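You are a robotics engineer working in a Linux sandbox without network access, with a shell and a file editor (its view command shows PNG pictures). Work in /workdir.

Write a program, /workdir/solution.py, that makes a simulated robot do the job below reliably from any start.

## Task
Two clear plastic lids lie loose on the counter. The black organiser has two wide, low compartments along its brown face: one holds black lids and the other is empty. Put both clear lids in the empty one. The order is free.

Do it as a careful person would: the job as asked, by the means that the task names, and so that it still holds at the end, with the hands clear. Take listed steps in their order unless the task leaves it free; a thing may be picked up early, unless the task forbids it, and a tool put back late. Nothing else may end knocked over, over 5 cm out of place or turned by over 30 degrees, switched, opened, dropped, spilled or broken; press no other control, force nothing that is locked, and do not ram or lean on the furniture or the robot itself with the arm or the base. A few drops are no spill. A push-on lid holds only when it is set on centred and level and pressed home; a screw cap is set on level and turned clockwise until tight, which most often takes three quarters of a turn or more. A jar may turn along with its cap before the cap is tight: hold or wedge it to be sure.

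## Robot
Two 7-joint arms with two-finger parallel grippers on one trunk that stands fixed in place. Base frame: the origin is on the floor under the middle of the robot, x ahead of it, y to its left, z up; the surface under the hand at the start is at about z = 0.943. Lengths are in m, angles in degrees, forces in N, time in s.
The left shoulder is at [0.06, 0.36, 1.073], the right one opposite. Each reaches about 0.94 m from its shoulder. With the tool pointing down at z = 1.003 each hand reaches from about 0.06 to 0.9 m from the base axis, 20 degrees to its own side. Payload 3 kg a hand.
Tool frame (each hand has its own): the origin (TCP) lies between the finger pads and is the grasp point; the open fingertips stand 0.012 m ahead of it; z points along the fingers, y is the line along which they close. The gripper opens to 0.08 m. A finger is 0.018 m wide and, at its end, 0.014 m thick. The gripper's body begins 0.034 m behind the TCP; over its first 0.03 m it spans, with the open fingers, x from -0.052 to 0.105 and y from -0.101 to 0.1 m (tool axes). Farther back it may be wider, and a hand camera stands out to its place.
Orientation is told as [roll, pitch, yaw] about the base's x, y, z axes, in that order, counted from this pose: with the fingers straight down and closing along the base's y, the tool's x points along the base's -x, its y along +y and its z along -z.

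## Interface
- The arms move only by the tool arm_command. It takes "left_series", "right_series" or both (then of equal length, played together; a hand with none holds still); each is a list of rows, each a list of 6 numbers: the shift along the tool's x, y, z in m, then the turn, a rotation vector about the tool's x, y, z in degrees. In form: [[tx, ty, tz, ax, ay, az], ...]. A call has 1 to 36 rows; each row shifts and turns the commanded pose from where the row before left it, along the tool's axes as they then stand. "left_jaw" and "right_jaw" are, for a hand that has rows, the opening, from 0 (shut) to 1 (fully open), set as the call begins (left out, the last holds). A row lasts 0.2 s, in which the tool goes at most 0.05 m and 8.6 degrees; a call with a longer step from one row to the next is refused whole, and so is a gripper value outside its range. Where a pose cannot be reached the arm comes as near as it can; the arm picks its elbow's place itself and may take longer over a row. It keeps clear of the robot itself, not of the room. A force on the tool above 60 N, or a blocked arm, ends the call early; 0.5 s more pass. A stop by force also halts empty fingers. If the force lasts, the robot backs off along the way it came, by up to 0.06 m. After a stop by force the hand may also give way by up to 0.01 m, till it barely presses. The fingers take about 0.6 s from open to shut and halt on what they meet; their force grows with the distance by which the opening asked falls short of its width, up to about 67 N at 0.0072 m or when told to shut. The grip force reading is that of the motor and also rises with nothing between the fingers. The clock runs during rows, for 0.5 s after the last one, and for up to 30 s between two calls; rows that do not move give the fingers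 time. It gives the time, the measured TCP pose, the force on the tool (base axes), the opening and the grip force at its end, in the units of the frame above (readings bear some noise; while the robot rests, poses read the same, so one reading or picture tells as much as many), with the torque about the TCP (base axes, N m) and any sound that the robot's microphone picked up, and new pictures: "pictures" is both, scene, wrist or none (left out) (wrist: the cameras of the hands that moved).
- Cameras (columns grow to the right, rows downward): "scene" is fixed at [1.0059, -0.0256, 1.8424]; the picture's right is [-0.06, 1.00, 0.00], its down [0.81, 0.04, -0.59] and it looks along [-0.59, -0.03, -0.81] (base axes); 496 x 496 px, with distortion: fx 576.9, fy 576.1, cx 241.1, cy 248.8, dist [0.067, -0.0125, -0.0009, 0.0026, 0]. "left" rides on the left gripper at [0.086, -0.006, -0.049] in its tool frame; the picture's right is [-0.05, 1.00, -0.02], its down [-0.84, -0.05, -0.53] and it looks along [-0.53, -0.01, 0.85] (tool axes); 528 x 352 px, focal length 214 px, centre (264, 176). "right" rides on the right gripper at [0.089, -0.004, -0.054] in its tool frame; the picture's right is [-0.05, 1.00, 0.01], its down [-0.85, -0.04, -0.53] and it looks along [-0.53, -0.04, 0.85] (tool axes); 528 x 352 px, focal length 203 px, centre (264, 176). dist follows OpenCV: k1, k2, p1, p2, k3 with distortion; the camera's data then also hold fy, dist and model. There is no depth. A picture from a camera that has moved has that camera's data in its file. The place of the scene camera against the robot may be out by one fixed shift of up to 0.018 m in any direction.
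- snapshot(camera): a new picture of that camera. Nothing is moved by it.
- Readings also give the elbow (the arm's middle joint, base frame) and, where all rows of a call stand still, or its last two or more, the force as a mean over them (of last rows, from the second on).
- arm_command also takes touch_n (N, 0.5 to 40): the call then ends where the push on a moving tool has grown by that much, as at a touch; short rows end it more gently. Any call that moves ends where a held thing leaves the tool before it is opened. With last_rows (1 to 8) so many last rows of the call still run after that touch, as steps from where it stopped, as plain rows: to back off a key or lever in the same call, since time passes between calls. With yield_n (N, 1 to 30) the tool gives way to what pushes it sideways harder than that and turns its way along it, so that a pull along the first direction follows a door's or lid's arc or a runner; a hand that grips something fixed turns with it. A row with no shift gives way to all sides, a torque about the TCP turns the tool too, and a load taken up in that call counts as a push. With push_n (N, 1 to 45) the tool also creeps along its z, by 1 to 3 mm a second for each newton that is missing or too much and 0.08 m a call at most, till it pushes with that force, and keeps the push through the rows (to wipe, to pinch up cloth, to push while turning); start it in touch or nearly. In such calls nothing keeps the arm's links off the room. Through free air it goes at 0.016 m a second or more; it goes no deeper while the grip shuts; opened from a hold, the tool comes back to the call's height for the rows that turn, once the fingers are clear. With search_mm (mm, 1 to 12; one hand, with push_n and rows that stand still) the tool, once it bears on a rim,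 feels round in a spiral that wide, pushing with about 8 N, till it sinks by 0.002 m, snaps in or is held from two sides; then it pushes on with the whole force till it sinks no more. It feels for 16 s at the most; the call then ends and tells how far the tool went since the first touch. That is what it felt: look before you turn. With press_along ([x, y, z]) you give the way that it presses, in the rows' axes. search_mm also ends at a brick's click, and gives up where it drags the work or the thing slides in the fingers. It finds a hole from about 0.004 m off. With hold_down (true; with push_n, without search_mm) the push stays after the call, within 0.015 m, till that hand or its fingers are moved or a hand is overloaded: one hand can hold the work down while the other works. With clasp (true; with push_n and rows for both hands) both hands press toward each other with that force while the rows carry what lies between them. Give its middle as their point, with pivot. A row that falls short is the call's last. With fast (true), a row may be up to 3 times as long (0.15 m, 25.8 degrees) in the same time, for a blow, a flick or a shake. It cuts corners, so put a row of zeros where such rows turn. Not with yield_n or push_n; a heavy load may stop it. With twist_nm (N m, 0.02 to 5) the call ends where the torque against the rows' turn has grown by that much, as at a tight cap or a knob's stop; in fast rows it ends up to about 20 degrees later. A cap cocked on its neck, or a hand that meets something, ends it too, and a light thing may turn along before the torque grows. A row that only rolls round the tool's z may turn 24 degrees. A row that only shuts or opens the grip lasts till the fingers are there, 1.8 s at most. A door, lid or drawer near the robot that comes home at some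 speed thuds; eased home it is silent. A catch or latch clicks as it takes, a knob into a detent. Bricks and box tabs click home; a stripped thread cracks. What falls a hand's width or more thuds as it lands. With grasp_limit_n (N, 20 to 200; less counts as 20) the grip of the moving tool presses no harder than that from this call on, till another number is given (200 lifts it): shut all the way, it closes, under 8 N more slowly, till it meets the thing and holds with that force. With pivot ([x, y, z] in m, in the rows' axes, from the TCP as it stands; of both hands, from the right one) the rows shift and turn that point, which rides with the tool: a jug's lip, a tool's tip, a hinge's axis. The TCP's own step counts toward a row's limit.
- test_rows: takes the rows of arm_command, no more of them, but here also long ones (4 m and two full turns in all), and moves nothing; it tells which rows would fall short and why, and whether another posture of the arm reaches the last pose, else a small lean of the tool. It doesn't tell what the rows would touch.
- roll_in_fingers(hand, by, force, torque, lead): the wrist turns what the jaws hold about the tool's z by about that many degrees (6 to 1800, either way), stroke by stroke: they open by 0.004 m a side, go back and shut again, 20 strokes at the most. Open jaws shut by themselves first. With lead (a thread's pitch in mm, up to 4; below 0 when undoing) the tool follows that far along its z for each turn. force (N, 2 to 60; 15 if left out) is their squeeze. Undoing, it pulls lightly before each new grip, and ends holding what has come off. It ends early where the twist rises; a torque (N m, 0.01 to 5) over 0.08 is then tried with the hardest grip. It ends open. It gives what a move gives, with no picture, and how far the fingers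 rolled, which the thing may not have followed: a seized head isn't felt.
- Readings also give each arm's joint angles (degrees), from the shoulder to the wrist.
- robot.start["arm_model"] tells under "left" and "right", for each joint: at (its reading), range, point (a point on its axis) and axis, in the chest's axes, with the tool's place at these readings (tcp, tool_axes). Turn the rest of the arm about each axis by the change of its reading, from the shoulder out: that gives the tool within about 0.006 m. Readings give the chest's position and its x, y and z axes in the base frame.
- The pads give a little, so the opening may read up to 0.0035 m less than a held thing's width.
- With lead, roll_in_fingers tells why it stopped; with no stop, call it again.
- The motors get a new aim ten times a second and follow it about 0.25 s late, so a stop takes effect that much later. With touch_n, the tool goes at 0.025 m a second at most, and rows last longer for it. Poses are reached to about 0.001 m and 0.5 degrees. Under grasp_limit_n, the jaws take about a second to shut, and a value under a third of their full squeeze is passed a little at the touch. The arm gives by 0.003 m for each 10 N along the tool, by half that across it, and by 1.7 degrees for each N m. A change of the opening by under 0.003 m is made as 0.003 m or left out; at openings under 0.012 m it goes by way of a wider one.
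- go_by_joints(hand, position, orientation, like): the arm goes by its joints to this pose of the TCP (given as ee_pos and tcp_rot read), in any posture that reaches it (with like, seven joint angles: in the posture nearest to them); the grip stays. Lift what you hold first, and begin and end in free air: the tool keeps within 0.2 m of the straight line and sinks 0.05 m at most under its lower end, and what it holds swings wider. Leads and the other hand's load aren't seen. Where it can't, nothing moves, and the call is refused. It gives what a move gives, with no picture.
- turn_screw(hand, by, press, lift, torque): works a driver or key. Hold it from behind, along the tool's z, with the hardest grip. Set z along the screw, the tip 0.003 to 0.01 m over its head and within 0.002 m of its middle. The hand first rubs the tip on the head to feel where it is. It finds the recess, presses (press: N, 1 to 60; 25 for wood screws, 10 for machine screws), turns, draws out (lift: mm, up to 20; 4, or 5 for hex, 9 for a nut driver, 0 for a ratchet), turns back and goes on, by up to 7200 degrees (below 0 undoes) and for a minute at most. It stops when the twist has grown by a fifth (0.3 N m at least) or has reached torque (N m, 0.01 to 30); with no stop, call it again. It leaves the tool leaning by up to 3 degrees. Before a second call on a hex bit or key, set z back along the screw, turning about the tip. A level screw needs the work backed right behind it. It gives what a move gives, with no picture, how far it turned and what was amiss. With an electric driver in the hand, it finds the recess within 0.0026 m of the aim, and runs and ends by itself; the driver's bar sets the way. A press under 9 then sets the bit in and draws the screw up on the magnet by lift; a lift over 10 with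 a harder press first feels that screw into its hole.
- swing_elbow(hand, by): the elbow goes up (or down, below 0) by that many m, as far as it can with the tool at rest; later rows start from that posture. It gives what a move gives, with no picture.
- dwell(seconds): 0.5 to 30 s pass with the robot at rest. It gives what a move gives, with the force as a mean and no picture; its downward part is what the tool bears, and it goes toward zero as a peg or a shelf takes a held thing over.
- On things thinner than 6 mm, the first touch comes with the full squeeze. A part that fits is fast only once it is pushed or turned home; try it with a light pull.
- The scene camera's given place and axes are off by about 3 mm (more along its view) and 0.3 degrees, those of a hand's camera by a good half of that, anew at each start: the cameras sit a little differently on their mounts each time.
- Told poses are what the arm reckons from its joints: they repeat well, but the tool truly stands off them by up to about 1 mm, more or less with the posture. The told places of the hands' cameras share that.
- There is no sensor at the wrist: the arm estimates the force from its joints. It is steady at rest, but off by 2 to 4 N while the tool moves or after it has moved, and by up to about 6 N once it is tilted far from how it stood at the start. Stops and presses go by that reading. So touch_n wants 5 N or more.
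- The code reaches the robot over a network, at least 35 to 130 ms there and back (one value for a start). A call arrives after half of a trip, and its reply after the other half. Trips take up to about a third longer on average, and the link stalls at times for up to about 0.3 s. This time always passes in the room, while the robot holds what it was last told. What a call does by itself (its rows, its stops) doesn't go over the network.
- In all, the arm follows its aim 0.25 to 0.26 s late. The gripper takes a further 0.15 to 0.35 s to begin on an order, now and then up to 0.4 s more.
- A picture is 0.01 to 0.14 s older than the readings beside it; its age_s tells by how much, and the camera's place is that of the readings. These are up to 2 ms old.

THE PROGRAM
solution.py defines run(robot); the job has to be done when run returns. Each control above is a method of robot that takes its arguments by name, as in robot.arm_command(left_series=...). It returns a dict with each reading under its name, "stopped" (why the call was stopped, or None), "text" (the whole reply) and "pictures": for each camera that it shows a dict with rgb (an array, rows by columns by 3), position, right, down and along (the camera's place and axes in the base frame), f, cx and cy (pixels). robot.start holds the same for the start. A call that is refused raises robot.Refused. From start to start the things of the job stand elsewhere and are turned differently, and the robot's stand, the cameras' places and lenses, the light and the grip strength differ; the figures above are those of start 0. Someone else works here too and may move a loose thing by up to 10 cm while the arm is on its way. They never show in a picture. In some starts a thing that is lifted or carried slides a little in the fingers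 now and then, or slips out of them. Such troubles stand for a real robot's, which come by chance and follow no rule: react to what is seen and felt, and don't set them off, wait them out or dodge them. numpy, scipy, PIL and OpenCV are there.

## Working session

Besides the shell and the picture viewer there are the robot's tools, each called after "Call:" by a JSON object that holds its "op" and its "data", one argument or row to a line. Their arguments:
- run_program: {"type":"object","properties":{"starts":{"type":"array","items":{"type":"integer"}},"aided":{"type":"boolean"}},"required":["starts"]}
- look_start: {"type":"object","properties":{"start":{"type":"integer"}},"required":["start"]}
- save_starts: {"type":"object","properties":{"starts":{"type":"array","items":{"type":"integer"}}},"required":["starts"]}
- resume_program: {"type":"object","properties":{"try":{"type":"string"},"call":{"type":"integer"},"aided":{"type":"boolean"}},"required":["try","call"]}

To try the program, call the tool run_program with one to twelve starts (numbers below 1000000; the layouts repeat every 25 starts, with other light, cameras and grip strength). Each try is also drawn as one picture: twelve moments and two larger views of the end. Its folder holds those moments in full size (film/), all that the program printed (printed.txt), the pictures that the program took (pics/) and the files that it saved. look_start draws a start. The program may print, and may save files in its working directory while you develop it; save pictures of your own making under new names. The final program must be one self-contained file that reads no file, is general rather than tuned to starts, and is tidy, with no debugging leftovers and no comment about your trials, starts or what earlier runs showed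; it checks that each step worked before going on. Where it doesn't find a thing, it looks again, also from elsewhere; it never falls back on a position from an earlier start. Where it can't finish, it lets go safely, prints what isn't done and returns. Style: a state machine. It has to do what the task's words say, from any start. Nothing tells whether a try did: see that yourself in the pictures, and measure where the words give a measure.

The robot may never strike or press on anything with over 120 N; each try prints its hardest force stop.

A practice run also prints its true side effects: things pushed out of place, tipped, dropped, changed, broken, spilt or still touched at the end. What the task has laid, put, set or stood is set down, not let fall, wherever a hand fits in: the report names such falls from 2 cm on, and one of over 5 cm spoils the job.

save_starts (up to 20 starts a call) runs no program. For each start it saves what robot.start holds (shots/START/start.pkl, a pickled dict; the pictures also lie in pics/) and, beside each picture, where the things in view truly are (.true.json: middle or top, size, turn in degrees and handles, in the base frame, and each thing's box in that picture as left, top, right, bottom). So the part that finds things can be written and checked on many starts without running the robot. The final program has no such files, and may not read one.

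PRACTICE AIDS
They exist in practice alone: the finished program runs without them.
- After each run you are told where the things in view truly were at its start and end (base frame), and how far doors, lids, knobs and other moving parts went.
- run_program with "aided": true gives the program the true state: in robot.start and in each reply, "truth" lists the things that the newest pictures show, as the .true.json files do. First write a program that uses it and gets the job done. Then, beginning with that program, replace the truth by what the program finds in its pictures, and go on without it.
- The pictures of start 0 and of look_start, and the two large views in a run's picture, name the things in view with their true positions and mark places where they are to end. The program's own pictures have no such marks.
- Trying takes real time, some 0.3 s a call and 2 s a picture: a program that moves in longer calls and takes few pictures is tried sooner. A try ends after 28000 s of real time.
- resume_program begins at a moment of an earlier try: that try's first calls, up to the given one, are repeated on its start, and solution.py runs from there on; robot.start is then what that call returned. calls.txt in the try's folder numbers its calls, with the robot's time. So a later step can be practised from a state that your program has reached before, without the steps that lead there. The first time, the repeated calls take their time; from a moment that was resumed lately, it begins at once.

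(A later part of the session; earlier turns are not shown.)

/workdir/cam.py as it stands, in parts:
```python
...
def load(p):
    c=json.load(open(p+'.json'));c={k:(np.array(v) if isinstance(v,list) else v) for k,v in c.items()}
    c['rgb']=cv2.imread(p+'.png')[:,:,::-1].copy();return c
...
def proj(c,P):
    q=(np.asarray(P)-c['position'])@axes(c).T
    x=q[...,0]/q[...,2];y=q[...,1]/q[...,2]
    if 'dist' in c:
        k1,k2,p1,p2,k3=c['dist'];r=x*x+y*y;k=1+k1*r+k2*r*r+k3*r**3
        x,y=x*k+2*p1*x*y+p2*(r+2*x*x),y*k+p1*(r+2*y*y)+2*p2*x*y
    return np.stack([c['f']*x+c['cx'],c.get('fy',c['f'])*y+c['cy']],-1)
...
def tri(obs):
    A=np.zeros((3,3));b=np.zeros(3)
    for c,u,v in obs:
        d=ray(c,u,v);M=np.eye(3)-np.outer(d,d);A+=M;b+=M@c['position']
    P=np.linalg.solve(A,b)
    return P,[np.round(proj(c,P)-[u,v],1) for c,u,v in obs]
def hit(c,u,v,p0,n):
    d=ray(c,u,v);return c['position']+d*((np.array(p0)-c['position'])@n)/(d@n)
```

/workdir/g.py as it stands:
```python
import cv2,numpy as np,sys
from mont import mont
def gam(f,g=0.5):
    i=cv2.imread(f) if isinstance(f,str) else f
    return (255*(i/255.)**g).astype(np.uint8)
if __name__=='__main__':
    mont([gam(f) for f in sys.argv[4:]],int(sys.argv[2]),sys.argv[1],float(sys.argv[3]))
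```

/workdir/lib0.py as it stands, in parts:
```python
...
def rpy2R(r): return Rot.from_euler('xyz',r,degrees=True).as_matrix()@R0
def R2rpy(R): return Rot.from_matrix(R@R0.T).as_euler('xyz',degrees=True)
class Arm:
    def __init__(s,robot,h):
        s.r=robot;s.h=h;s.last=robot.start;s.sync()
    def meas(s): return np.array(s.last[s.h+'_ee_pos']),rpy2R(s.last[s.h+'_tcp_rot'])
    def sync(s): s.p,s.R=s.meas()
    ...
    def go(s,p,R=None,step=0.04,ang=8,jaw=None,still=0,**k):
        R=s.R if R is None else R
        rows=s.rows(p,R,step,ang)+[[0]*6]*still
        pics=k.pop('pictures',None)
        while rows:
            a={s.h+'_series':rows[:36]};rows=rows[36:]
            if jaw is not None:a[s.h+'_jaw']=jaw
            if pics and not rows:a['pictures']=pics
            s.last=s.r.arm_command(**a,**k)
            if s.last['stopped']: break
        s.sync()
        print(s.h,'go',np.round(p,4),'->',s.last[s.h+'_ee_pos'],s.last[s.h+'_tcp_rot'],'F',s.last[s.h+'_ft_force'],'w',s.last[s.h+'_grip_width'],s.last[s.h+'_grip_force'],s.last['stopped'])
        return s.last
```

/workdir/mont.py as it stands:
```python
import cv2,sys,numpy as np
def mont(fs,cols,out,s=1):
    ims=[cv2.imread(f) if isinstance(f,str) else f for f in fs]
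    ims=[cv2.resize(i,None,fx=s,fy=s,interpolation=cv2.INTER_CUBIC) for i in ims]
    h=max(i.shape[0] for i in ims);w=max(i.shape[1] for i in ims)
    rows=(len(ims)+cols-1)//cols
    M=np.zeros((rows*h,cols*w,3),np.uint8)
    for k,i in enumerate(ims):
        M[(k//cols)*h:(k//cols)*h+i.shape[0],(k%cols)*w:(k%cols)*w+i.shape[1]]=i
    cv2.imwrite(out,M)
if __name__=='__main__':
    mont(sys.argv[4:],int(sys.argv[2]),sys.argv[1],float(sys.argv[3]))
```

View /workdir/v/a.jpg

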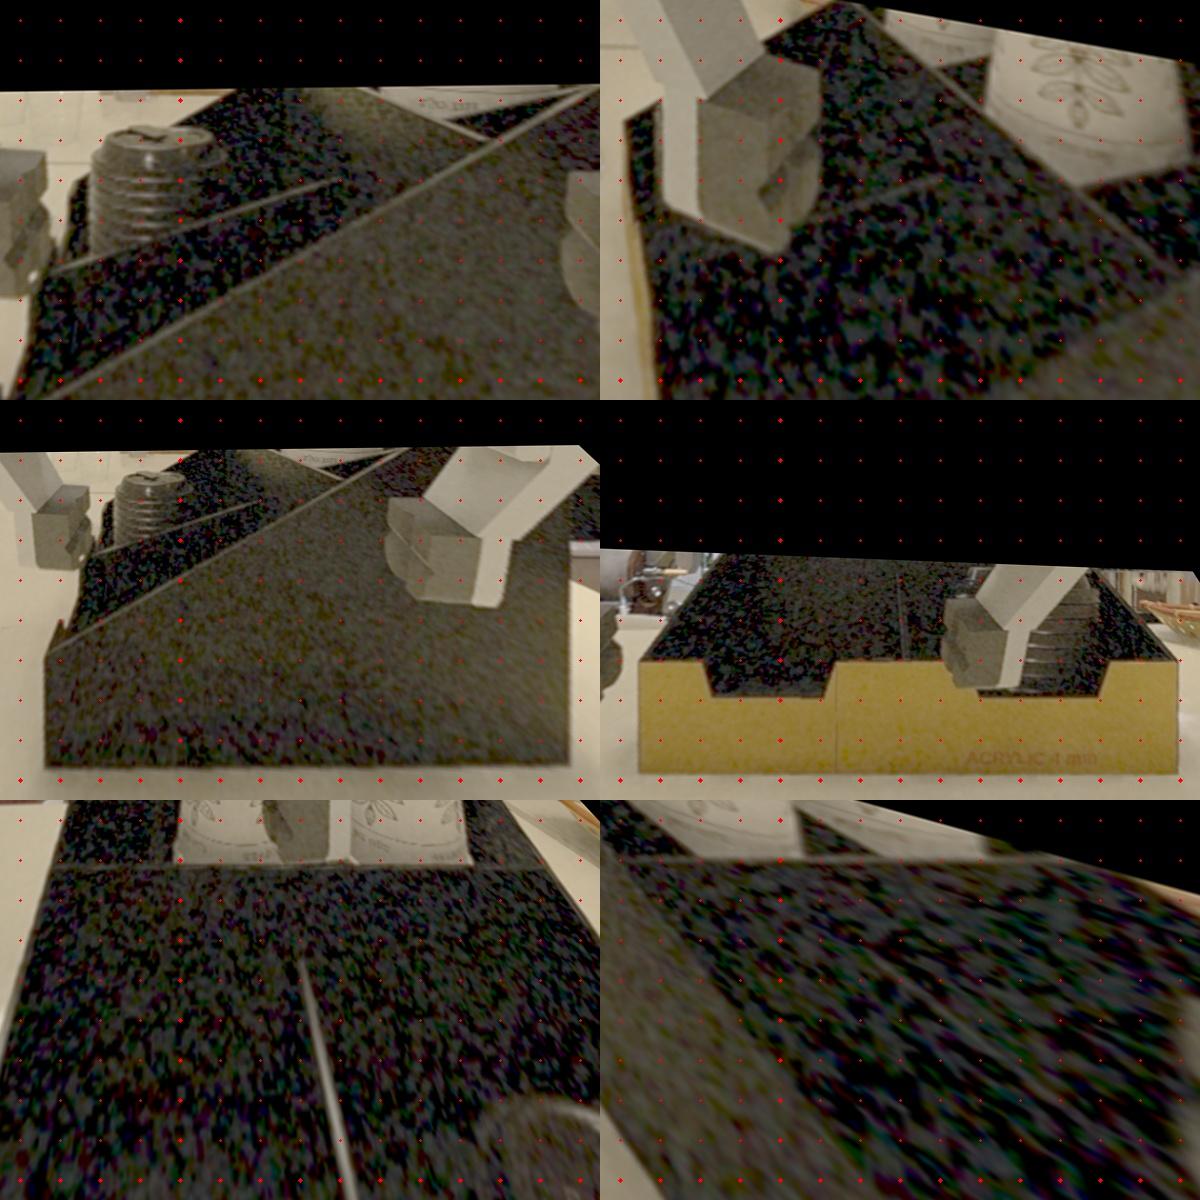

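```bash
cd /workdir; sed -i "s/s.last\['stopped'\])$/(s.last['stopped'] or '')[22:70])/" lib0.py; sed -i "s/        print(s.h,'go'/        if s.v: print(s.h,'go'/; s/s.r=robot;/s.v=True;s.r=robot;/" lib0.py; cat >> lib0.py <<'E'
def lid(r,near,v=True):
    ls=[t for t in r['truth'] if t['name']=='clear lid']
    if not ls: print('   no lid seen');return near
    t=min(ls,key=lambda t:np.linalg.norm(np.array(t['centre'])-near))
    if v:print('   lid',t['centre'],t['tilt'],t['foot_top_z'])
    return np.array(t['centre'])
def Rz(a): return Rot.from_euler('z',a,degrees=True).as_matrix()
def Ry(a): return Rot.from_euler('y',a,degrees=True).as_matrix()
def Rx(a): return Rot.from_euler('x',a,degrees=True).as_matrix()
E
cat lib0.py > solution.py; cat >> solution.py <<'E'
def run(robot):
    L=Arm(robot,'left');L.v=False
    c=np.array([0.571,0.155,0.952]);Z=0.943
    def at(h,dx=0,dy=0): return np.array([c[0]+dx,c[1]+dy,Z+h])
    D=rpy2R([0,0,0])
    r=L.go(at(.10),D,still=2)
    r=L.go(at(.05),D,pictures='wrist',still=2);c=lid(r,c)
    r=L.go(at(.045),D,pictures='wrist',still=2);c=lid(r,c)
    def probe(name,dx,dy,R,jaw,h0=.04):
        nonlocal c
        L.go(at(h0,dx,dy),R,jaw=jaw,still=3)
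        r=L.go(at(0.005,dx,dy),R,step=.002,touch_n=5,pictures='wrist')
        print(name,'w',r['left_grip_width'],'tcp h',round(L.p[2]-Z,4),r['left_ft_force'],np.round(lid(r,c,False)-c,3))
        L.go(at(h0,dx,dy),R);c=lid(r,c,False)
    for w in (.08,.076,.072,.068,.064,.056,.03,0): probe('sym',0,0,D,w/.08)
    probe('one finger centre',0,.047,D,1)
    probe('one finger centre',0,.046,D,1)
    probe('one finger off',0.018,.047,D,1)
    probe('corner centre',0,.047,Rx(20)@Rz(0)@Ry(20)@D,1,.06)
    probe('corner off',0.02,.047,Rx(20)@Rz(0)@Ry(20)@D,1,.06)
    probe('counter',-0.08,0,D,1)
    for h in (.0135,.015,.017,.019,.021,.024):
        L.go(at(.045,.07),D,jaw=0,still=2);L.go(at(h,.07),D,step=.01)
        r=L.go(at(h,.042),D,step=.003,pictures='wrist');c=lid(r,c,False)
        print('push h',round(L.p[2]-Z,4),'dist',np.round(L.p-c,4)[:2])
    L.go(at(.06,.07),D,jaw=1,still=2)
    for off in (.038,.039):
        L.go(at(.045,off+.01),D);L.go(at(.0135,off+.01),D,step=.01);L.v=True
        r=L.go(at(.0135,off-.006),D,step=.002,pictures='wrist');c=lid(r,c)
        r=L.go(L.p,D,jaw=0,grasp_limit_n=20,still=4,pictures='wrist');c=lid(r,c)
        r=L.go(L.p+[0,0,.012],D,step=.004,pictures='wrist');c=lid(r,c)
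        L.v=False;L.go(L.p,D,jaw=1,still=3);r=L.go(L.p+[0,0,.04],D,pictures='wrist');c=lid(r,c)
    L.go([.33,.15,1.1],D,pictures='wrist',still=2)
    L.v=True
    L.go([.25,.10,1.05],D,pictures='wrist',still=2)
    L.go([.25,.10,1.0],Ry(-20)@D,pictures='wrist',still=2)
E
```

```text
(no output)
```

Call:
{"op": "run_program", "data": {
  "starts": [0],
  "aided": true
}}

```text
start 0: the program ran to its end; ended at 130 s after 81 calls; force stops 0; side effects: none; picture: runs/005_start0/film.png
truly, at the start (base frame, m): clear lid middle [0.563, -0.234, 0.952], turned -61.0 degrees; organiser front left bay top [0.733, -0.016, 0.947], turned -99.0 degrees; clear lid middle [0.571, 0.155, 0.952], turned 103.0 degrees; black lid middle [0.698, -0.155, 1.035], turned -122.0 degrees; black lid middle [0.698, -0.155, 1.027], turned 92.0 degrees; black lid middle [0.698, -0.155, 1.019], turned -9.0 degrees; black lid middle [0.698, -0.155, 1.011], turned 137.0 degrees; black lid middle [0.698, -0.154, 1.003], turned -32.0 degrees; black lid middle [0.698, -0.154, 0.995], turned 2.0 degrees; black lid middle [0.698, -0.154, 0.987], turned 81.0 degrees; black lid middle [0.698, -0.154, 0.979], turned -88.0 degrees; paper cup middle [0.835, -0.176, 1.114], turned -17.0 degrees; black lid middle [0.698, -0.154, 0.971], turned -144.0 degrees
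truly, at the end (base frame, m): clear lid middle [0.563, -0.234, 0.952], turned -61.0 degrees; organiser front left bay top [0.733, -0.016, 0.947], turned -99.0 degrees; clear lid middle [0.465, 0.151, 0.952], turned 129.0 degrees; top counter chest drawer middle [0.574, 0.052, 0.806], slid to 0.0 (shut 0.0, open 0.475); black lid middle [0.698, -0.155, 1.035], turned -122.0 degrees; black lid middle [0.698, -0.155, 1.027], turned 92.0 degrees; black lid middle [0.698, -0.155, 1.019], turned -9.0 degrees; black lid middle [0.698, -0.155, 1.011], turned 137.0 degrees; black lid middle [0.698, -0.154, 1.003], turned -32.0 degrees; black lid middle [0.698, -0.154, 0.995], turned 2.0 degrees; black lid middle [0.698, -0.154, 0.987], turned 81.0 degrees; black lid middle [0.698, -0.154, 0.979], turned -88.0 degrees; paper cup middle [0.835, -0.176, 1.114], turned -17.0 degrees; black lid middle [0.698, -0.154, 0.971], turned -144.0 degrees
truly, parts that move: top counter chest drawer slides from 0 (shut) to 475 (open) mm: 0 at the start, 0 to 0 on the way, 0 at the end
   lid [0.571, 0.155, 0.952] 0 [0.943, 0.962]
   lid [0.571, 0.155, 0.952] 0 [0.943, 0.962]
sym w 0.08 tcp h 0.022 [0.5, -0.3, -1.2] [0. 0. 0.]
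sym w 0.076 tcp h 0.0241 [1.7, 0.5, 0.5] [-0.001  0.     0.   ]
sym w 0.072 tcp h 0.0266 [0.6, -0.9, -0.7] [0. 0. 0.]
sym w 0.0681 tcp h 0.0288 [1.2, -0.2, 1.7] [0.    0.001 0.   ]
sym w 0.064 tcp h 0.0318 [0.3, -0.3, -0.7] [0. 0. 0.]
sym w 0.0559 tcp h 0.032 [1.1, 0.5, -0.3] [0. 0. 0.]
sym w 0.03 tcp h 0.0322 [0.9, -0.6, -0.3] [0. 0. 0.]
sym w 0.0 tcp h 0.0323 [1.8, -0.6, -1.0] [0. 0. 0.]
one finger centre w 0.08 tcp h 0.0319 [1.6, -0.3, 0.4] [ 0.    -0.001  0.   ]
one finger centre w 0.0798 tcp h 0.0322 [1.0, -0.6, 0.4] [0. 0. 0.]
one finger off w 0.08 tcp h 0.0319 [1.3, 0.7, -0.3] [0. 0. 0.]
corner centre w 0.0798 tcp h 0.0514 [0.4, 0.4, -0.2] [0. 0. 0.]
corner off w 0.0798 tcp h 0.0517 [0.7, 0.8, -0.6] [0. 0. 0.]
counter w 0.08 tcp h 0.0131 [0.7, -0.3, -0.2] [0. 0. 0.]
push h 0.0134 dist [ 0.057  -0.0015]
push h 0.0148 dist [ 0.057  -0.0016]
push h 0.0185 dist [0.057  0.0009]
push h 0.0211 dist [0.0499 0.    ]
push h 0.0219 dist [ 0.0491 -0.0006]
push h 0.0241 dist [0.0473 0.0008]
left go [0.538  0.156  0.9565] -> [0.539, 0.1557, 0.9565] [-0.2, 0.0, -0.2] F [1.1, 0.1, -1.4] w 0.08 0.1 
   lid [0.503, 0.156, 0.952] 0 [0.943, 0.962]
left go [0.539  0.1557 0.9565] -> [0.5391, 0.1557, 0.9564] [-0.2, 0.0, -0.2] F [1.3, 0.0, -1.4] w 0.0595 0.1 
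   lid [0.492, 0.156, 0.952] 0 [0.943, 0.962]
left go [0.5391 0.1557 0.9684] -> [0.5388, 0.1558, 0.9681] [0.2, 0.0, 0.3] F [-0.1, -0.4, -1.8] w 0.0385 0.0 
   lid [0.485, 0.155, 0.952] 0 [0.943, 0.962]
   lid [0.485, 0.155, 0.952] 0 [0.943, 0.962]
left go [0.518  0.155  0.9565] -> [0.5189, 0.1543, 0.9563] [0.2, 0.1, 0.3] F [2.4, -0.2, -1.3] w 0.08 0.1 
   lid [0.483, 0.154, 0.952] 0 [0.943, 0.962]
left go [0.5189 0.1543 0.9563] -> [0.519, 0.1545, 0.9562] [0.0, 0.0, -0.3] F [1.7, 0.0, -1.6] w 0.0619 0.1 
   lid [0.465, 0.151, 0.952] 0 [0.943, 0.962]
left go [0.519  0.1545 0.9682] -> [0.5187, 0.1549, 0.9685] [-0.3, 0.0, 0.1] F [0.1, -0.3, -1.3] w 0.0379 0.1 
   lid [0.465, 0.151, 0.952] 0 [0.943, 0.962]
   lid [0.465, 0.151, 0.952] 0 [0.943, 0.962]
left go [0.25 0.1  1.05] -> [0.2496, 0.1011, 1.0502] [0.2, 0.1, -0.3] F [1.5, -1.0, -1.3] w 0.08 0.1 
left go [0.25 0.1  1.  ] -> [0.2507, 0.0997, 1.0005] [-0.2, -20.1, 0.2] F [1.7, -0.5, 0.5] w 0.08 0.0
```

```bash
cd /workdir; ls runs/005_start0/pics | tail -6;  python3 g.py v/a.jpg 3 .95 $(ls runs/005_start0/pics/*_left.png | tail -3) shots/{5,7,13}/pics/000_scene.png
```

```text
100_left.json
100_left.png
101_left.json
101_left.png
102_left.json
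102_left.png
```

View /workdir/v/a.jpg

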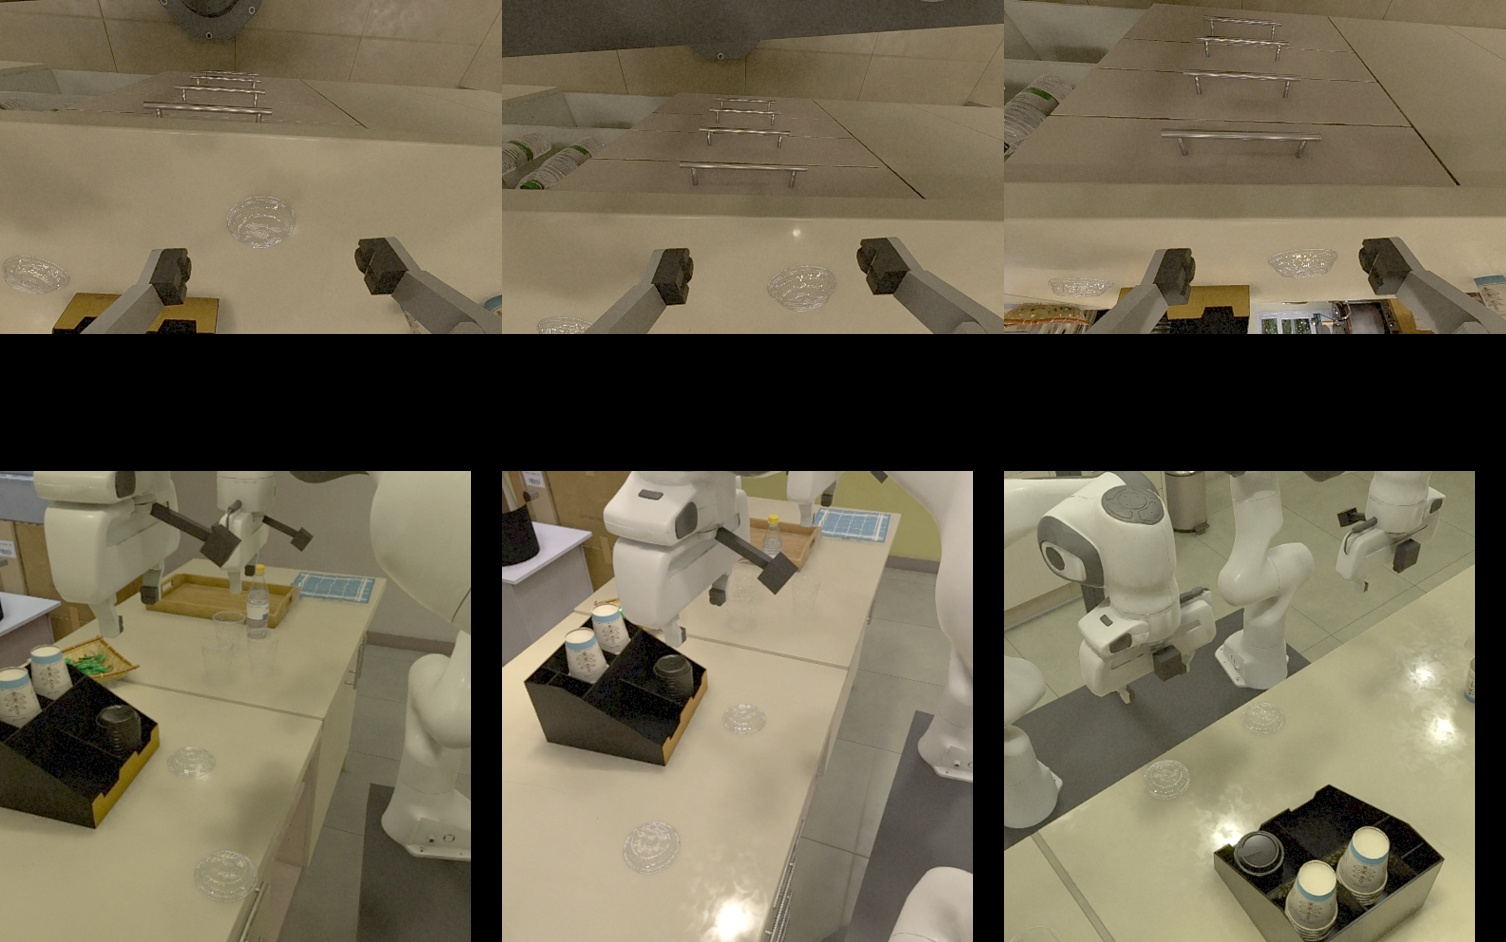

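```bash
cd /workdir; cat >> cam.py <<'E'
def truth(s):
    th={}
    for c in ['scene','left','right']:
        for t in json.load(open(f'shots/{s}/pics/000_{c}.true.json'))['things']: th[(t['name'],tuple(t.get('centre',t.get('top'))))]=t
    th=list(th.values())
    return [t for t in th if 'bay' in t['name']][0],[t for t in th if t['name']=='clear lid']
def ortho(c,z,x0,x1,y0,y1,res):
    X,Y=np.meshgrid(np.arange(x1,x0,-res),np.arange(y1,y0,-res),indexing='ij')
    P=np.stack([X,Y,X*0+z],-1);q=(proj(c,P)-.5).astype(np.float32)
    q[((P-c['position'])@c['along'])<.02]=-9
    return cv2.remap(c['rgb'],q[...,0],q[...,1],cv2.INTER_LINEAR)
E
python3 - <<'E'
from cam import *
from g import gam
from mont import mont
ims=[]
for s in range(25):
    b,l=truth(s);z=b['top'][2]-.004
    a=ortho(load(f'shots/{s}/pics/000_left'),z,.1,1.0,-.75,.75,.005);r=ortho(load(f'shots/{s}/pics/000_right'),z,.1,1.0,-.75,.75,.005)
    a[:,150:]=r[:,150:];a=gam(a[:,:,::-1]).copy()
    for x in range(0,180,20):
        for y in range(10,300,20): cv2.circle(a,(y,x),1 if y==150 or x==100 else 0,(0,0,255),-1)
    cv2.putText(a,str(s),(3,175),0,.5,(0,255,255));ims.append(a)
mont(ims,5,'v/a.jpg')
D='runs/005_start0/pics/';C=[load(D+f'{n}_left') for n in(100,101,102)]
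def o(x,y): return (C[int(x//502)],(x%502+.5)/.95,(y+.5)/.95)
np.set_printoptions(precision=4,suppress=True)
print(tri([o(144,105),o(680,165),o(1162,133)]),tri([o(272,111),o(808,170),o(1321,137)]))
for p in [(10,122),(250,132),(490,142),(520,211),(750,216),(990,221),(1020,217),(1490,218)]: print(hit(*o(*p),[0,0,.943],np.array([0,0,1.])))
for p in [(1250,217),(1250,183)]: print(hit(*o(*p),[.32,.09,.943],np.array([1,-.1,0.])))
E
```

```text
(array([ 0.3246, -0.0197,  0.8269]), [array([-0.1,  0.1]), array([-0.5, -0.5]), array([0.8, 0.4])]) (array([0.3448, 0.1813, 0.8299]), [array([0.4, 0.5]), array([-0.6, -1.6]), array([0.2, 1.3])])
[ 0.3057 -0.1035  0.943 ]
[0.3308 0.145  0.943 ]
[0.3583 0.4169 0.943 ]
[ 0.3002 -0.145   0.943 ]
[0.3267 0.089  0.943 ]
[0.3573 0.3629 0.943 ]
[ 0.3032 -0.1005  0.943 ]
[0.3553 0.3254 0.943 ]
[0.3197 0.0872 0.9454]
[0.3198 0.0879 0.9103]
```

View /workdir/v/a.jpg

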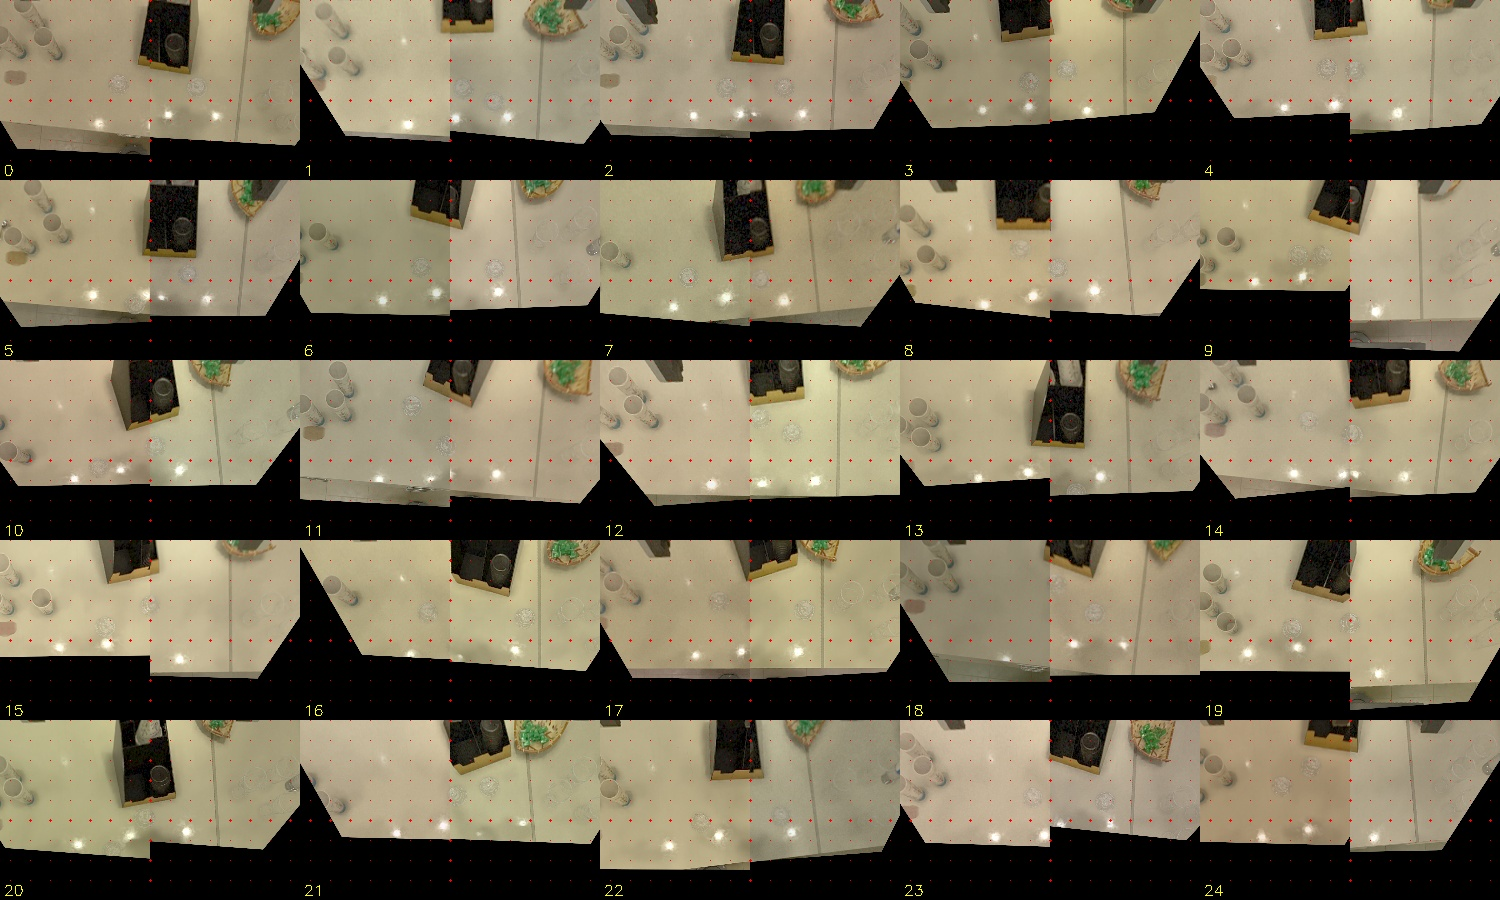

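```bash
cd /workdir; cat > kin.py <<'E'
class Kin:
    def __init__(s,start,hand):
        m=start['arm_model'][hand];C=np.array(start['chest axes']).T;o=np.array(start['chest position'])
        s.at=np.radians(m['at']);s.lim=np.radians(m['range']);s.pt=np.array(m['point'])@C.T+o
        s.ax=np.array(m['axis'])@C.T;s.ax/=np.linalg.norm(s.ax,axis=1)[:,None]
        s.tcp=C@m['tcp']+o;s.R=C@np.array(m['tool_axes']).T
        s.K=np.array([np.cross(np.eye(3),a) for a in s.ax]);s.K2=s.K@s.K
    def fk(s,q):
        R=np.eye(3);t=np.zeros(3);P=np.empty((7,3));A=np.empty((7,3));d=q-s.at
        Q=np.eye(3)+np.sin(d)[:,None,None]*s.K+(1-np.cos(d))[:,None,None]*s.K2
        for i in range(7):
            P[i]=R@s.pt[i]+t;A[i]=R@s.ax[i];R=R@Q[i];t=P[i]-R@s.pt[i]
        return R@s.tcp+t,R@s.R,P,A
    def ik(s,p,R,q,it=80):
        q=np.array(q,float);mid=s.lim.mean(1);half=(s.lim[:,1]-s.lim[:,0])/2
        for k in range(it):
            x,Rx_,P,A=s.fk(q)
            e=np.r_[p-x,.3*Rot.from_matrix(R@Rx_.T).as_rotvec()]
            J=np.vstack([np.cross(A,x-P).T,.3*A.T]);Ji=J.T@np.linalg.inv(J@J.T+1e-4*np.eye(6))
            dq=Ji@e
            if k<it-10: dq+=(np.eye(7)-Ji@J)@(-.3*((q-mid)/half)**5)
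            q=np.clip(q+dq*min(1,.3/(np.abs(dq).max()+1e-9)),s.lim[:,0],s.lim[:,1])
        return q,np.linalg.norm(e),P
E
cat kin.py >> lib0.py
python3 - <<'E'
from lib0 import *
from cam import *
np.set_printoptions(precision=2,suppress=True,linewidth=150)
st=pickle.load(open('shots/0/start.pkl','rb'));c=st['pictures']['scene']
for p in[(280,138),(268,138),(293,138),(100,125),(487,243),(78,200)]:print(hit(c,*p,[0,0,.74],np.array([0,0,1.])))
K=Kin(st,'left');rng=np.random.default_rng(0)
for x in(.23,.36):
 for y in(.15,0,-.15):
  for psi in(-40,-20,0,20):
    R=Rz(psi)@np.array([[0,-1,0],[0,0,-1],[1,0,0.]]).T
    q,e,P=K.ik(np.array([x,y,.95]),R,np.radians([70,-10,0,140,0,10,0]))
    print(x,y,psi,np.degrees(q).round(),round(e,4),'elbow',P[3],'wrist',P[4])
E
```

```text
[-0.17  0.02  0.74]
[-0.17 -0.02  0.74]
[-0.18  0.05  0.74]
[-0.2  -0.49  0.74]
[0.16 0.51 0.74]
[ 0.08 -0.49  0.74]
0.23 0.15 -40 [163.  70.  28. 174.  84. -33. 119.] 0.512 elbow [-0.26  0.29  1.11] wrist [0.02 0.45 0.88]
0.23 0.15 -20 [164.  66. -25. 174. 111. -33. 119.] 0.0891 elbow [-0.24  0.24  1.13] wrist [0.06 0.27 0.88]
0.23 0.15 0 [164.  67. -43. 157. 139. -33.  80.] 0.049 elbow [-0.23  0.22  1.14] wrist [0.04 0.13 0.86]
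0.23 0.15 20 [-20. -72. 125. 142. 161. -33.  49.] 0.1146 elbow [-0.21  0.19  1.13] wrist [0.05 0.02 0.88]
0.23 0 -40 [149.  53. -39. 174.  55. -33. 119.] 0.2838 elbow [-0.16  0.16  1.21] wrist [0.08 0.22 0.91]
0.23 0 -20 [164.  74. -49. 150. 106. -33. 101.] 0.0218 elbow [-0.23  0.21  1.11] wrist [0.05 0.09 0.86]
0.23 0 0 [158.  78. -58. 128. 149. -33.  50.] 0.0727 elbow [-0.21  0.18  1.1 ] wrist [ 0.02 -0.06  0.88]
0.23 0 20 [-34. -75. 122. 110. 159. -33.  38.] 0.2255 elbow [-0.16  0.12  1.11] wrist [ 0.02 -0.15  0.9 ]
0.23 -0.15 -40 [150.  71. -54. 143.  59. -33. 119.] 0.1053 elbow [-0.18  0.15  1.13] wrist [0.1  0.03 0.88]
0.23 -0.15 -20 [152.  82. -60. 115. 127. -33.  63.] 0.013 elbow [-0.19  0.15  1.08] wrist [ 0.02 -0.12  0.87]
0.23 -0.15 0 [140.  82. -60.  90. 151. -33.  35.] 0.1734 elbow [-0.14  0.1   1.08] wrist [-0.   -0.22  0.9 ]
0.23 -0.15 20 [-53. -81. 127.  61. 156. -33.  27.] 0.4101 elbow [-0.08  0.07  1.07] wrist [-0.07 -0.3   0.93]
0.36 0.15 -40 [  89.  -99. -144.  174.  -32.  -33.  -30.] 0.1401 elbow [0.11 0.66 0.96] wrist [0.18 0.28 0.92]
0.36 0.15 -20 [109.  45. -25. 174.  48. -33. 119.] 0.371 elbow [0.   0.09 1.24] wrist [0.11 0.25 0.9 ]
0.36 0.15 0 [142.  73. -44. 166.  83. -33. 119.] 0.0777 elbow [-0.16  0.12  1.11] wrist [0.15 0.21 0.89]
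0.36 0.15 20 [139.  77. -54. 141. 139. -33.  67.] 0.0177 elbow [-0.14  0.1   1.1 ] wrist [0.18 0.05 0.87]
0.36 0 -40 [115.  42. -40. 174.  32. -33. 119.] 0.4052 elbow [-0.    0.1   1.27] wrist [0.14 0.23 0.93]
0.36 0 -20 [133.  64. -49. 158.  58. -33. 119.] 0.1724 elbow [-0.11  0.09  1.16] wrist [0.17 0.14 0.89]
0.36 0 0 [142.  81. -57. 131. 124. -32.  74.] 0.0 elbow [-0.15  0.11  1.08] wrist [ 0.15 -0.02  0.87]
0.36 0 20 [131.  81. -61. 109. 153. -33.  39.] 0.1234 elbow [-0.09  0.07  1.09] wrist [ 0.18 -0.14  0.89]
0.36 -0.15 -40 [122.  60. -49. 142.  38. -33. 119.] 0.2317 elbow [-0.04  0.07  1.19] wrist [0.21 0.06 0.89]
0.36 -0.15 -20 [139.  87. -61. 122.  92. -27. 101.] 0.0 elbow [-0.13  0.1   1.05] wrist [ 0.17 -0.06  0.86]
0.36 -0.15 0 [127.  86. -63.  90. 147. -33.  38.] 0.0851 elbow [-0.07  0.06  1.06] wrist [ 0.15 -0.22  0.89]
0.36 -0.15 20 [112.  83. -52.  60. 149. -33.  28.] 0.3229 elbow [0.   0.04 1.06] wrist [ 0.11 -0.31  0.92]
```

```bash
cd /workdir; cat > t1.py <<'E'
from lib0 import *
np.set_printoptions(precision=2,suppress=True,linewidth=170)
st=pickle.load(open('shots/0/start.pkl','rb'))
K=Kin(st,'left');rng=np.random.default_rng(0)
for x in(.23,.36):
 for y in(.15,0,-.15):
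  for psi in(-30,0,30):
   for sg in (1,-1):
    R=Rz(psi)@np.array([[0,-sg,0],[0,0,-sg],[1,0,0.]]).T
    b=[]
    for j7 in(-150,-60,40):
      for j1,j3 in((80,0),(40,40),(110,-30)):
        q,e,P=K.ik(np.array([x,y,.95]),R,np.radians([j1,10,j3,140,-90,80,j7]),50)
        if e<.002:b.append((np.degrees(np.min(np.minimum(q-K.lim[:,0],K.lim[:,1]-q))),q,P))
    if not b: print(x,y,psi,sg,'none');continue
    m,q,P=max(b,key=lambda a:a[0])
    print(x,y,psi,sg,np.degrees(q).round(),round(m),'elbow',P[3],'wrist',P[4])
E
python3 t1.py
```

```text
0.23 0.15 -30 1 none
0.23 0.15 -30 -1 [  35.  -94.  127.  171. -148.  -12. -175.] 3 elbow [-0.23  0.48  1.  ] wrist [0.01 0.18 0.94]
0.23 0.15 0 1 none
0.23 0.15 0 -1 none
0.23 0.15 30 1 [  43.    8.   50.  158.  -60.  104. -101.] 16 elbow [0.09 0.25 1.38] wrist [0.04 0.06 1.04]
0.23 0.15 30 -1 [ 51.   7.  42. 158. -59. 103.  78.] 16 elbow [0.08 0.25 1.38] wrist [0.04 0.06 1.04]
0.23 0 -30 1 [  41.   -2.   50.  168. -118.   82. -101.] 6 elbow [0.05 0.29 1.39] wrist [0.06 0.12 1.04]
0.23 0 -30 -1 [  43.   -2.   48.  168. -119.   82.   79.] 6 elbow [0.05 0.29 1.39] wrist [0.06 0.12 1.04]
0.23 0 0 1 [  51.   13.   45.  152.  -88.  101. -108.] 22 elbow [0.1  0.22 1.37] wrist [0.02 0.03 1.03]
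0.23 0 0 -1 [ 51.  13.  45. 152. -88. 101.  72.] 22 elbow [0.1  0.22 1.37] wrist [0.02 0.03 1.03]
0.23 0 30 1 [  52.   29.   43.  131.  -68.  119. -106.] 43 elbow [0.14 0.16 1.32] wrist [ 0.04 -0.08  1.03]
0.23 0 30 -1 [ 63.  25.  31. 132. -65. 114.  72.] 42 elbow [0.11 0.17 1.33] wrist [ 0.04 -0.08  1.03]
0.23 -0.15 -30 1 [  95.   15.   -6.  143. -118.   78. -109.] 31 elbow [0.05 0.2  1.36] wrist [ 0.06 -0.02  1.03]
0.23 -0.15 -30 -1 [  90.   15.   -1.  143. -119.   79.   71.] 31 elbow [0.06 0.2  1.36] wrist [ 0.07 -0.02  1.03]
0.23 -0.15 0 1 [  82.   26.   14.  125.  -89.   97. -119.] 49 elbow [0.07 0.15 1.32] wrist [ 0.02 -0.11  1.03]
0.23 -0.15 0 -1 [ 82.  26.  13. 125. -89.  97.  61.] 49 elbow [0.07 0.15 1.32] wrist [ 0.02 -0.11  1.03]
0.23 -0.15 30 1 [  92.   39.    2.  101.  -64.  111. -124.] 60 elbow [0.05 0.1  1.27] wrist [ 0.03 -0.21  1.02]
0.23 -0.15 30 -1 [ 95.  39.  -2. 101. -62. 110.  55.] 60 elbow [0.04 0.1  1.27] wrist [ 0.03 -0.21  1.02]
0.36 0.15 -30 1 none
0.36 0.15 -30 -1 [  -8.  -89.  120.  172. -143.   31. -189.] 2 elbow [-0.24  0.24  1.04] wrist [0.14 0.18 0.96]
0.36 0.15 0 1 [  26.   -6.   40.  173. -114.   81.  -99.] 1 elbow [0.06 0.3  1.39] wrist [0.15 0.16 1.04]
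0.36 0.15 0 -1 [  29.   -6.   36.  173. -114.   82.   80.] 1 elbow [0.07 0.3  1.39] wrist [0.15 0.16 1.04]
0.36 0.15 30 1 [  34.    8.   35.  156.  -83.   97. -106.] 18 elbow [0.13 0.26 1.38] wrist [0.17 0.07 1.03]
0.36 0.15 30 -1 [ 37.   8.  33. 156. -83.  97.  74.] 18 elbow [0.12 0.26 1.38] wrist [0.17 0.07 1.03]
0.36 0 -30 1 [  92.    3.  -29.  162. -146.   76.  -97.] 12 elbow [0.1  0.27 1.39] wrist [0.19 0.11 1.04]
0.36 0 -30 -1 [  85.    3.  -23.  162. -146.   77.   82.] 12 elbow [0.1  0.27 1.39] wrist [0.19 0.11 1.04]
0.36 0 0 1 [  90.   11.  -15.  150. -104.   82. -108.] 24 elbow [0.08 0.22 1.37] wrist [0.15 0.03 1.03]
0.36 0 0 -1 [  87.   11.  -13.  150. -104.   83.   72.] 24 elbow [0.09 0.22 1.37] wrist [0.15 0.03 1.03]
0.36 0 30 1 [  45.   26.   33.  131.  -82.  109. -114.] 43 elbow [0.17 0.19 1.33] wrist [ 0.16 -0.07  1.03]
0.36 0 30 -1 [ 47.  26.  30. 131. -81. 108.  66.] 43 elbow [0.16 0.18 1.33] wrist [ 0.16 -0.07  1.03]
0.36 -0.15 -30 1 [  99.   20.  -28.  137. -133.   66. -101.] 31 elbow [0.07 0.18 1.35] wrist [ 0.19 -0.03  1.04]
0.36 -0.15 -30 -1 [  86.   18.  -15.  138. -135.   69.   76.] 29 elbow [0.09 0.19 1.35] wrist [ 0.19 -0.03  1.04]
0.36 -0.15 0 1 [  92.   27.  -14.  124.  -96.   79. -119.] 50 elbow [0.07 0.14 1.32] wrist [ 0.15 -0.11  1.03]
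0.36 -0.15 0 -1 [ 91.  27. -13. 124. -97.  80.  61.] 50 elbow [0.08 0.14 1.32] wrist [ 0.15 -0.11  1.03]
0.36 -0.15 30 1 [  77.   40.    4.  100.  -76.  105. -127.] 59 elbow [0.11 0.1  1.26] wrist [ 0.15 -0.21  1.02]
0.36 -0.15 30 -1 [ 80.  40.   1. 100. -74. 103.  52.] 59 elbow [0.11 0.1  1.26] wrist [ 0.15 -0.21  1.02]
```

```bash
cd /workdir; cat lib0.py > solution.py; cat >> solution.py <<'E'
def run(robot):
    L=Arm(robot,'left');Rr=Arm(robot,'right')
    c=np.array([0.571,0.155,0.952]);Z=0.943
    def at(h,dx=0,dy=0): return np.array([c[0]+dx,c[1]+dy,Z+h])
    D=Rz(-6.5)@rpy2R([0,0,0]);n=Rz(-6.5)[:,0]
    Rr.go([.45,-.42,1.3],rpy2R([0,0,0]))
    L.go([.26,-.07,1.0],D,jaw=0);L.go([.275,-.07,.94],D,step=.02)
    L.go(L.p+n*.05,D,step=.002,touch_n=5);e=L.p+n*.009;e[2]=Z;print('edge',e)
    L.go(L.p-n*.01,D);L.go(L.p+[0,0,.1],D,jaw=.074/.08)
    r=L.go(at(.10),D,still=2)
    r=L.go(at(.05),D,pictures='wrist',still=2);c=lid(r,c)
    r=L.go(at(.045),D,pictures='wrist',still=2);c=lid(r,c)
    r=L.go(at(.01),D,step=.002,touch_n=5);h=L.p[2]-Z-.001
    L.go(at(h),D,still=2)
    r=L.go(e+n*.06+[0,0,h],D,step=.02,pictures='wrist',still=1);c=lid(r,L.p)
    r=L.go(e+n*.010+[0,0,h]+(L.p-c)*[1,1,0],D,step=.006,pictures='wrist',still=1);c=lid(r,c)
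    L.go(L.p,D,jaw=1)
    r=L.go(L.p+[0,0,.12],D,step=.02,pictures='wrist');c=lid(r,c)
    H=Rz(-6.5)@np.array([[0,-1,0],[0,0,-1],[1,0,0.]]).T
    p=c-n*((c-e)@n);p[2]=Z+.006
    L.last=robot.go_by_joints(hand='left',position=list(p-n*.05+[0,0,.12]),orientation=list(R2rpy(H)),like=[85,20,0,138,-97,88,-112]);L.sync();print(L.last['left_joint angles'],L.last['t'])
    L.go(p-n*.07+[0,0,.04],H,jaw=.6)
    L.go(p-n*.065,H,pictures='wrist')
    Rr.go(p+n*.13+[0,-.15,.10],Rz(125)@Ry(-30)@rpy2R([0,0,0]),pictures='wrist')
    def see(): 
        nonlocal c
        robot.snapshot(camera='right');c=lid(robot.snapshot(camera='left'),c)
    L.go(p-n*.015,H,step=.01,still=1);see()
    L.go(p-n*.015,H,jaw=0,grasp_limit_n=20,still=5);see()
    L.go(p-n*.015+[0,0,.02],H,step=.003,still=1);see()
    L.go(p-n*.015+[0,0,.05],H,step=.003,still=1);see()
    L.go(p+n*.03+[0,0,.12],H,step=.006,still=5);see();print(L.last['left_joint angles'])
E
```

```text
(no output)
```

Call:
{"op": "run_program", "data": {
  "starts": [0],
  "aided": true
}}

```text
start 0: the program ran to its end; ended at 62 s after 34 calls; force stops 0; side effects: none; picture: runs/006_start0/film.png
truly, at the start (base frame, m): clear lid middle [0.563, -0.234, 0.952], turned -61.0 degrees; organiser front left bay top [0.733, -0.016, 0.947], turned -99.0 degrees; clear lid middle [0.571, 0.155, 0.952], turned 103.0 degrees; black lid middle [0.698, -0.155, 1.035], turned -122.0 degrees; black lid middle [0.698, -0.155, 1.027], turned 92.0 degrees; black lid middle [0.698, -0.155, 1.019], turned -9.0 degrees; black lid middle [0.698, -0.155, 1.011], turned 137.0 degrees; black lid middle [0.698, -0.154, 1.003], turned -32.0 degrees; black lid middle [0.698, -0.154, 0.995], turned 2.0 degrees; black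 lid middle [0.698, -0.154, 0.987], turned 81.0 degrees; black lid middle [0.698, -0.154, 0.979], turned -88.0 degrees; paper cup middle [0.835, -0.176, 1.114], turned -17.0 degrees; black lid middle [0.698, -0.154, 0.971], turned -144.0 degrees
truly, at the end (base frame, m): clear lid middle [0.563, -0.234, 0.952], turned -61.0 degrees; organiser front left bay top [0.733, -0.016, 0.947], turned -99.0 degrees; clear lid middle [0.49, 0.036, 0.952], turned 103.0 degrees; black lid middle [0.698, -0.155, 1.035], turned -122.0 degrees; black lid middle [0.698, -0.155, 1.027], turned 92.0 degrees; black lid middle [0.698, -0.155, 1.019], turned -9.0 degrees; black lid middle [0.698, -0.155, 1.011], turned 137.0 degrees; black lid middle [0.698, -0.154, 1.003], turned -32.0 degrees; black lid middle [0.698, -0.154, 0.995], turned 2.0 degrees; black lid middle [0.698, -0.154, 0.987], turned 81.0 degrees; black lid middle [0.698, -0.154, 0.979], turned -88.0 degrees; black lid middle [0.698, -0.154, 0.971], turned -144.0 degrees; black lid middle [0.698, -0.154, 0.964], turned -21.0 degrees; black lid middle [0.698, -0.154, 0.956], turned -122.0 degrees; black cup organiser middle [0.782, -0.09, 1.026], turned -99.0 degrees; paper cup middle [0.835, -0.176, 1.114], turned -17.0 degrees
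truly, parts that move: top counter chest drawer slides from 0 (shut) to 475 (open) mm: 0 at the start, 0 to 0 on the way, 0 at the end; second counter chest drawer slides from 0 (shut) to 475 (open) mm: 0 at the start, 0 to 0 on the way, 0 at the end
9, -1.7] w 0.0736 0.1 
left go [0.571 0.155 1.043] -> [0.5716, 0.1561, 1.0421] [0.1, 0.1, -6.6] F [0.5, -0.6, -0.9] w 0.0736 0.1 
left go [0.571 0.155 0.993] -> [0.5705, 0.1542, 0.993] [0.1, 0.1, -6.6] F [0.9, 0.5, -0.5] w 0.0736 0.1 
   lid [0.51, 0.105, 0.952] 0 [0.943, 0.962]
left go [0.51  0.105 0.988] -> [0.5102, 0.1046, 0.9878] [0.0, 0.1, -6.5] F [1.5, 0.0, -1.1] w 0.0736 0.1 
   lid [0.51, 0.105, 0.952] 0 [0.943, 0.962]
left go [0.51  0.105 0.953] -> [0.5107, 0.1043, 0.9691] [-0.3, 0.0, -6.4] F [0.4, -0.5, -0.1] w 0.0736 0.2 t hand): the force on the tool changed by as muc
left go [0.51   0.105  0.9681] -> [0.5097, 0.1053, 0.9688] [-0.2, 0.0, -6.4] F [0.3, -0.7, 1.1] w 0.0736 0.9 
left go [ 0.3657 -0.0805  0.9681] -> [0.3656, -0.0801, 0.9658] [0.2, -0.2, -6.4] F [1.5, -0.1, 0.2] w 0.0736 0.0 
   lid [0.49, 0.036, 0.952] 0 [0.943, 0.962]
left go [ 0.1916 -0.191   0.9681] -> [0.1912, -0.1909, 0.9695] [0.0, 0.4, -6.4] F [1.3, 0.5, -0.6] w 0.0736 0.0 
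   lid [0.49, 0.036, 0.952] 0 [0.943, 0.962]
left go [ 0.1912 -0.1909  0.9695] -> [0.1912, -0.1908, 0.9696] [0.1, -0.1, -6.3] F [2.0, 0.1, -0.8] w 0.0796 0.1 
left go [ 0.1912 -0.1908  1.0896] -> [0.1908, -0.1906, 1.0893] [0.0, -0.1, -6.7] F [0.3, -0.4, -2.3] w 0.0796 0.0 
   lid [0.49, 0.036, 0.952] 0 [0.943, 0.962]
[82.9, -29.0, 4.1, 170.5, -96.5, 82.1, -127.9] 41.6
left go [0.2512 0.0632 0.989 ] -> [0.2514, 0.0628, 0.9886] [-90.3, 0.0, 83.6] F [5.2, -2.8, 0.1] w 0.0475 0.1 
left go [0.2562 0.0626 0.949 ] -> [0.2561, 0.063, 0.9492] [-90.2, 0.1, 83.1] F [4.4, -2.4, 0.8] w 0.0475 0.0 
right go [ 0.4499 -0.1094  1.049 ] -> [0.4503, -0.1094, 1.0474] [0.2, -29.9, 125.0] F [-1.3, -2.3, 2.0] w 0.08 0.1 
left go [0.3058 0.057  0.949 ] -> [0.3059, 0.0571, 0.9483] [-89.6, 0.2, 83.7] F [3.7, -1.7, 0.7] w 0.0475 0.0 
   lid [0.49, 0.036, 0.952] 0 [0.943, 0.962]
left go [0.3058 0.057  0.949 ] -> [0.3058, 0.0571, 0.9489] [-89.9, -0.3, 83.7] F [3.8, -2.8, 0.9] w 0.0249 0.1 
   lid [0.49, 0.036, 0.952] 0 [0.943, 0.962]
left go [0.3058 0.057  0.969 ] -> [0.3056, 0.0563, 0.9697] [-90.0, 0.1, 83.1] F [4.5, -1.2, -0.7] w 0.0 0.0 
   lid [0.49, 0.036, 0.952] 0 [0.943, 0.962]
left go [0.3058 0.057  0.999 ] -> [0.3053, 0.0578, 0.9985] [-90.0, 0.1, 83.6] F [3.9, -0.6, 0.0] w 0.0 0.1 
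   lid [0.49, 0.036, 0.952] 0 [0.943, 0.962]
left go [0.3505 0.0519 1.069 ] -> [0.3509, 0.0514, 1.0689] [-90.1, 0.0, 83.6] F [4.5, -1.9, -0.3] w 0.0 0.1 
   lid [0.49, 0.036, 0.952] 0 [0.943, 0.962]
[72.9, -22.7, -3.8, 165.3, -112.8, 75.2, -124.6]
```

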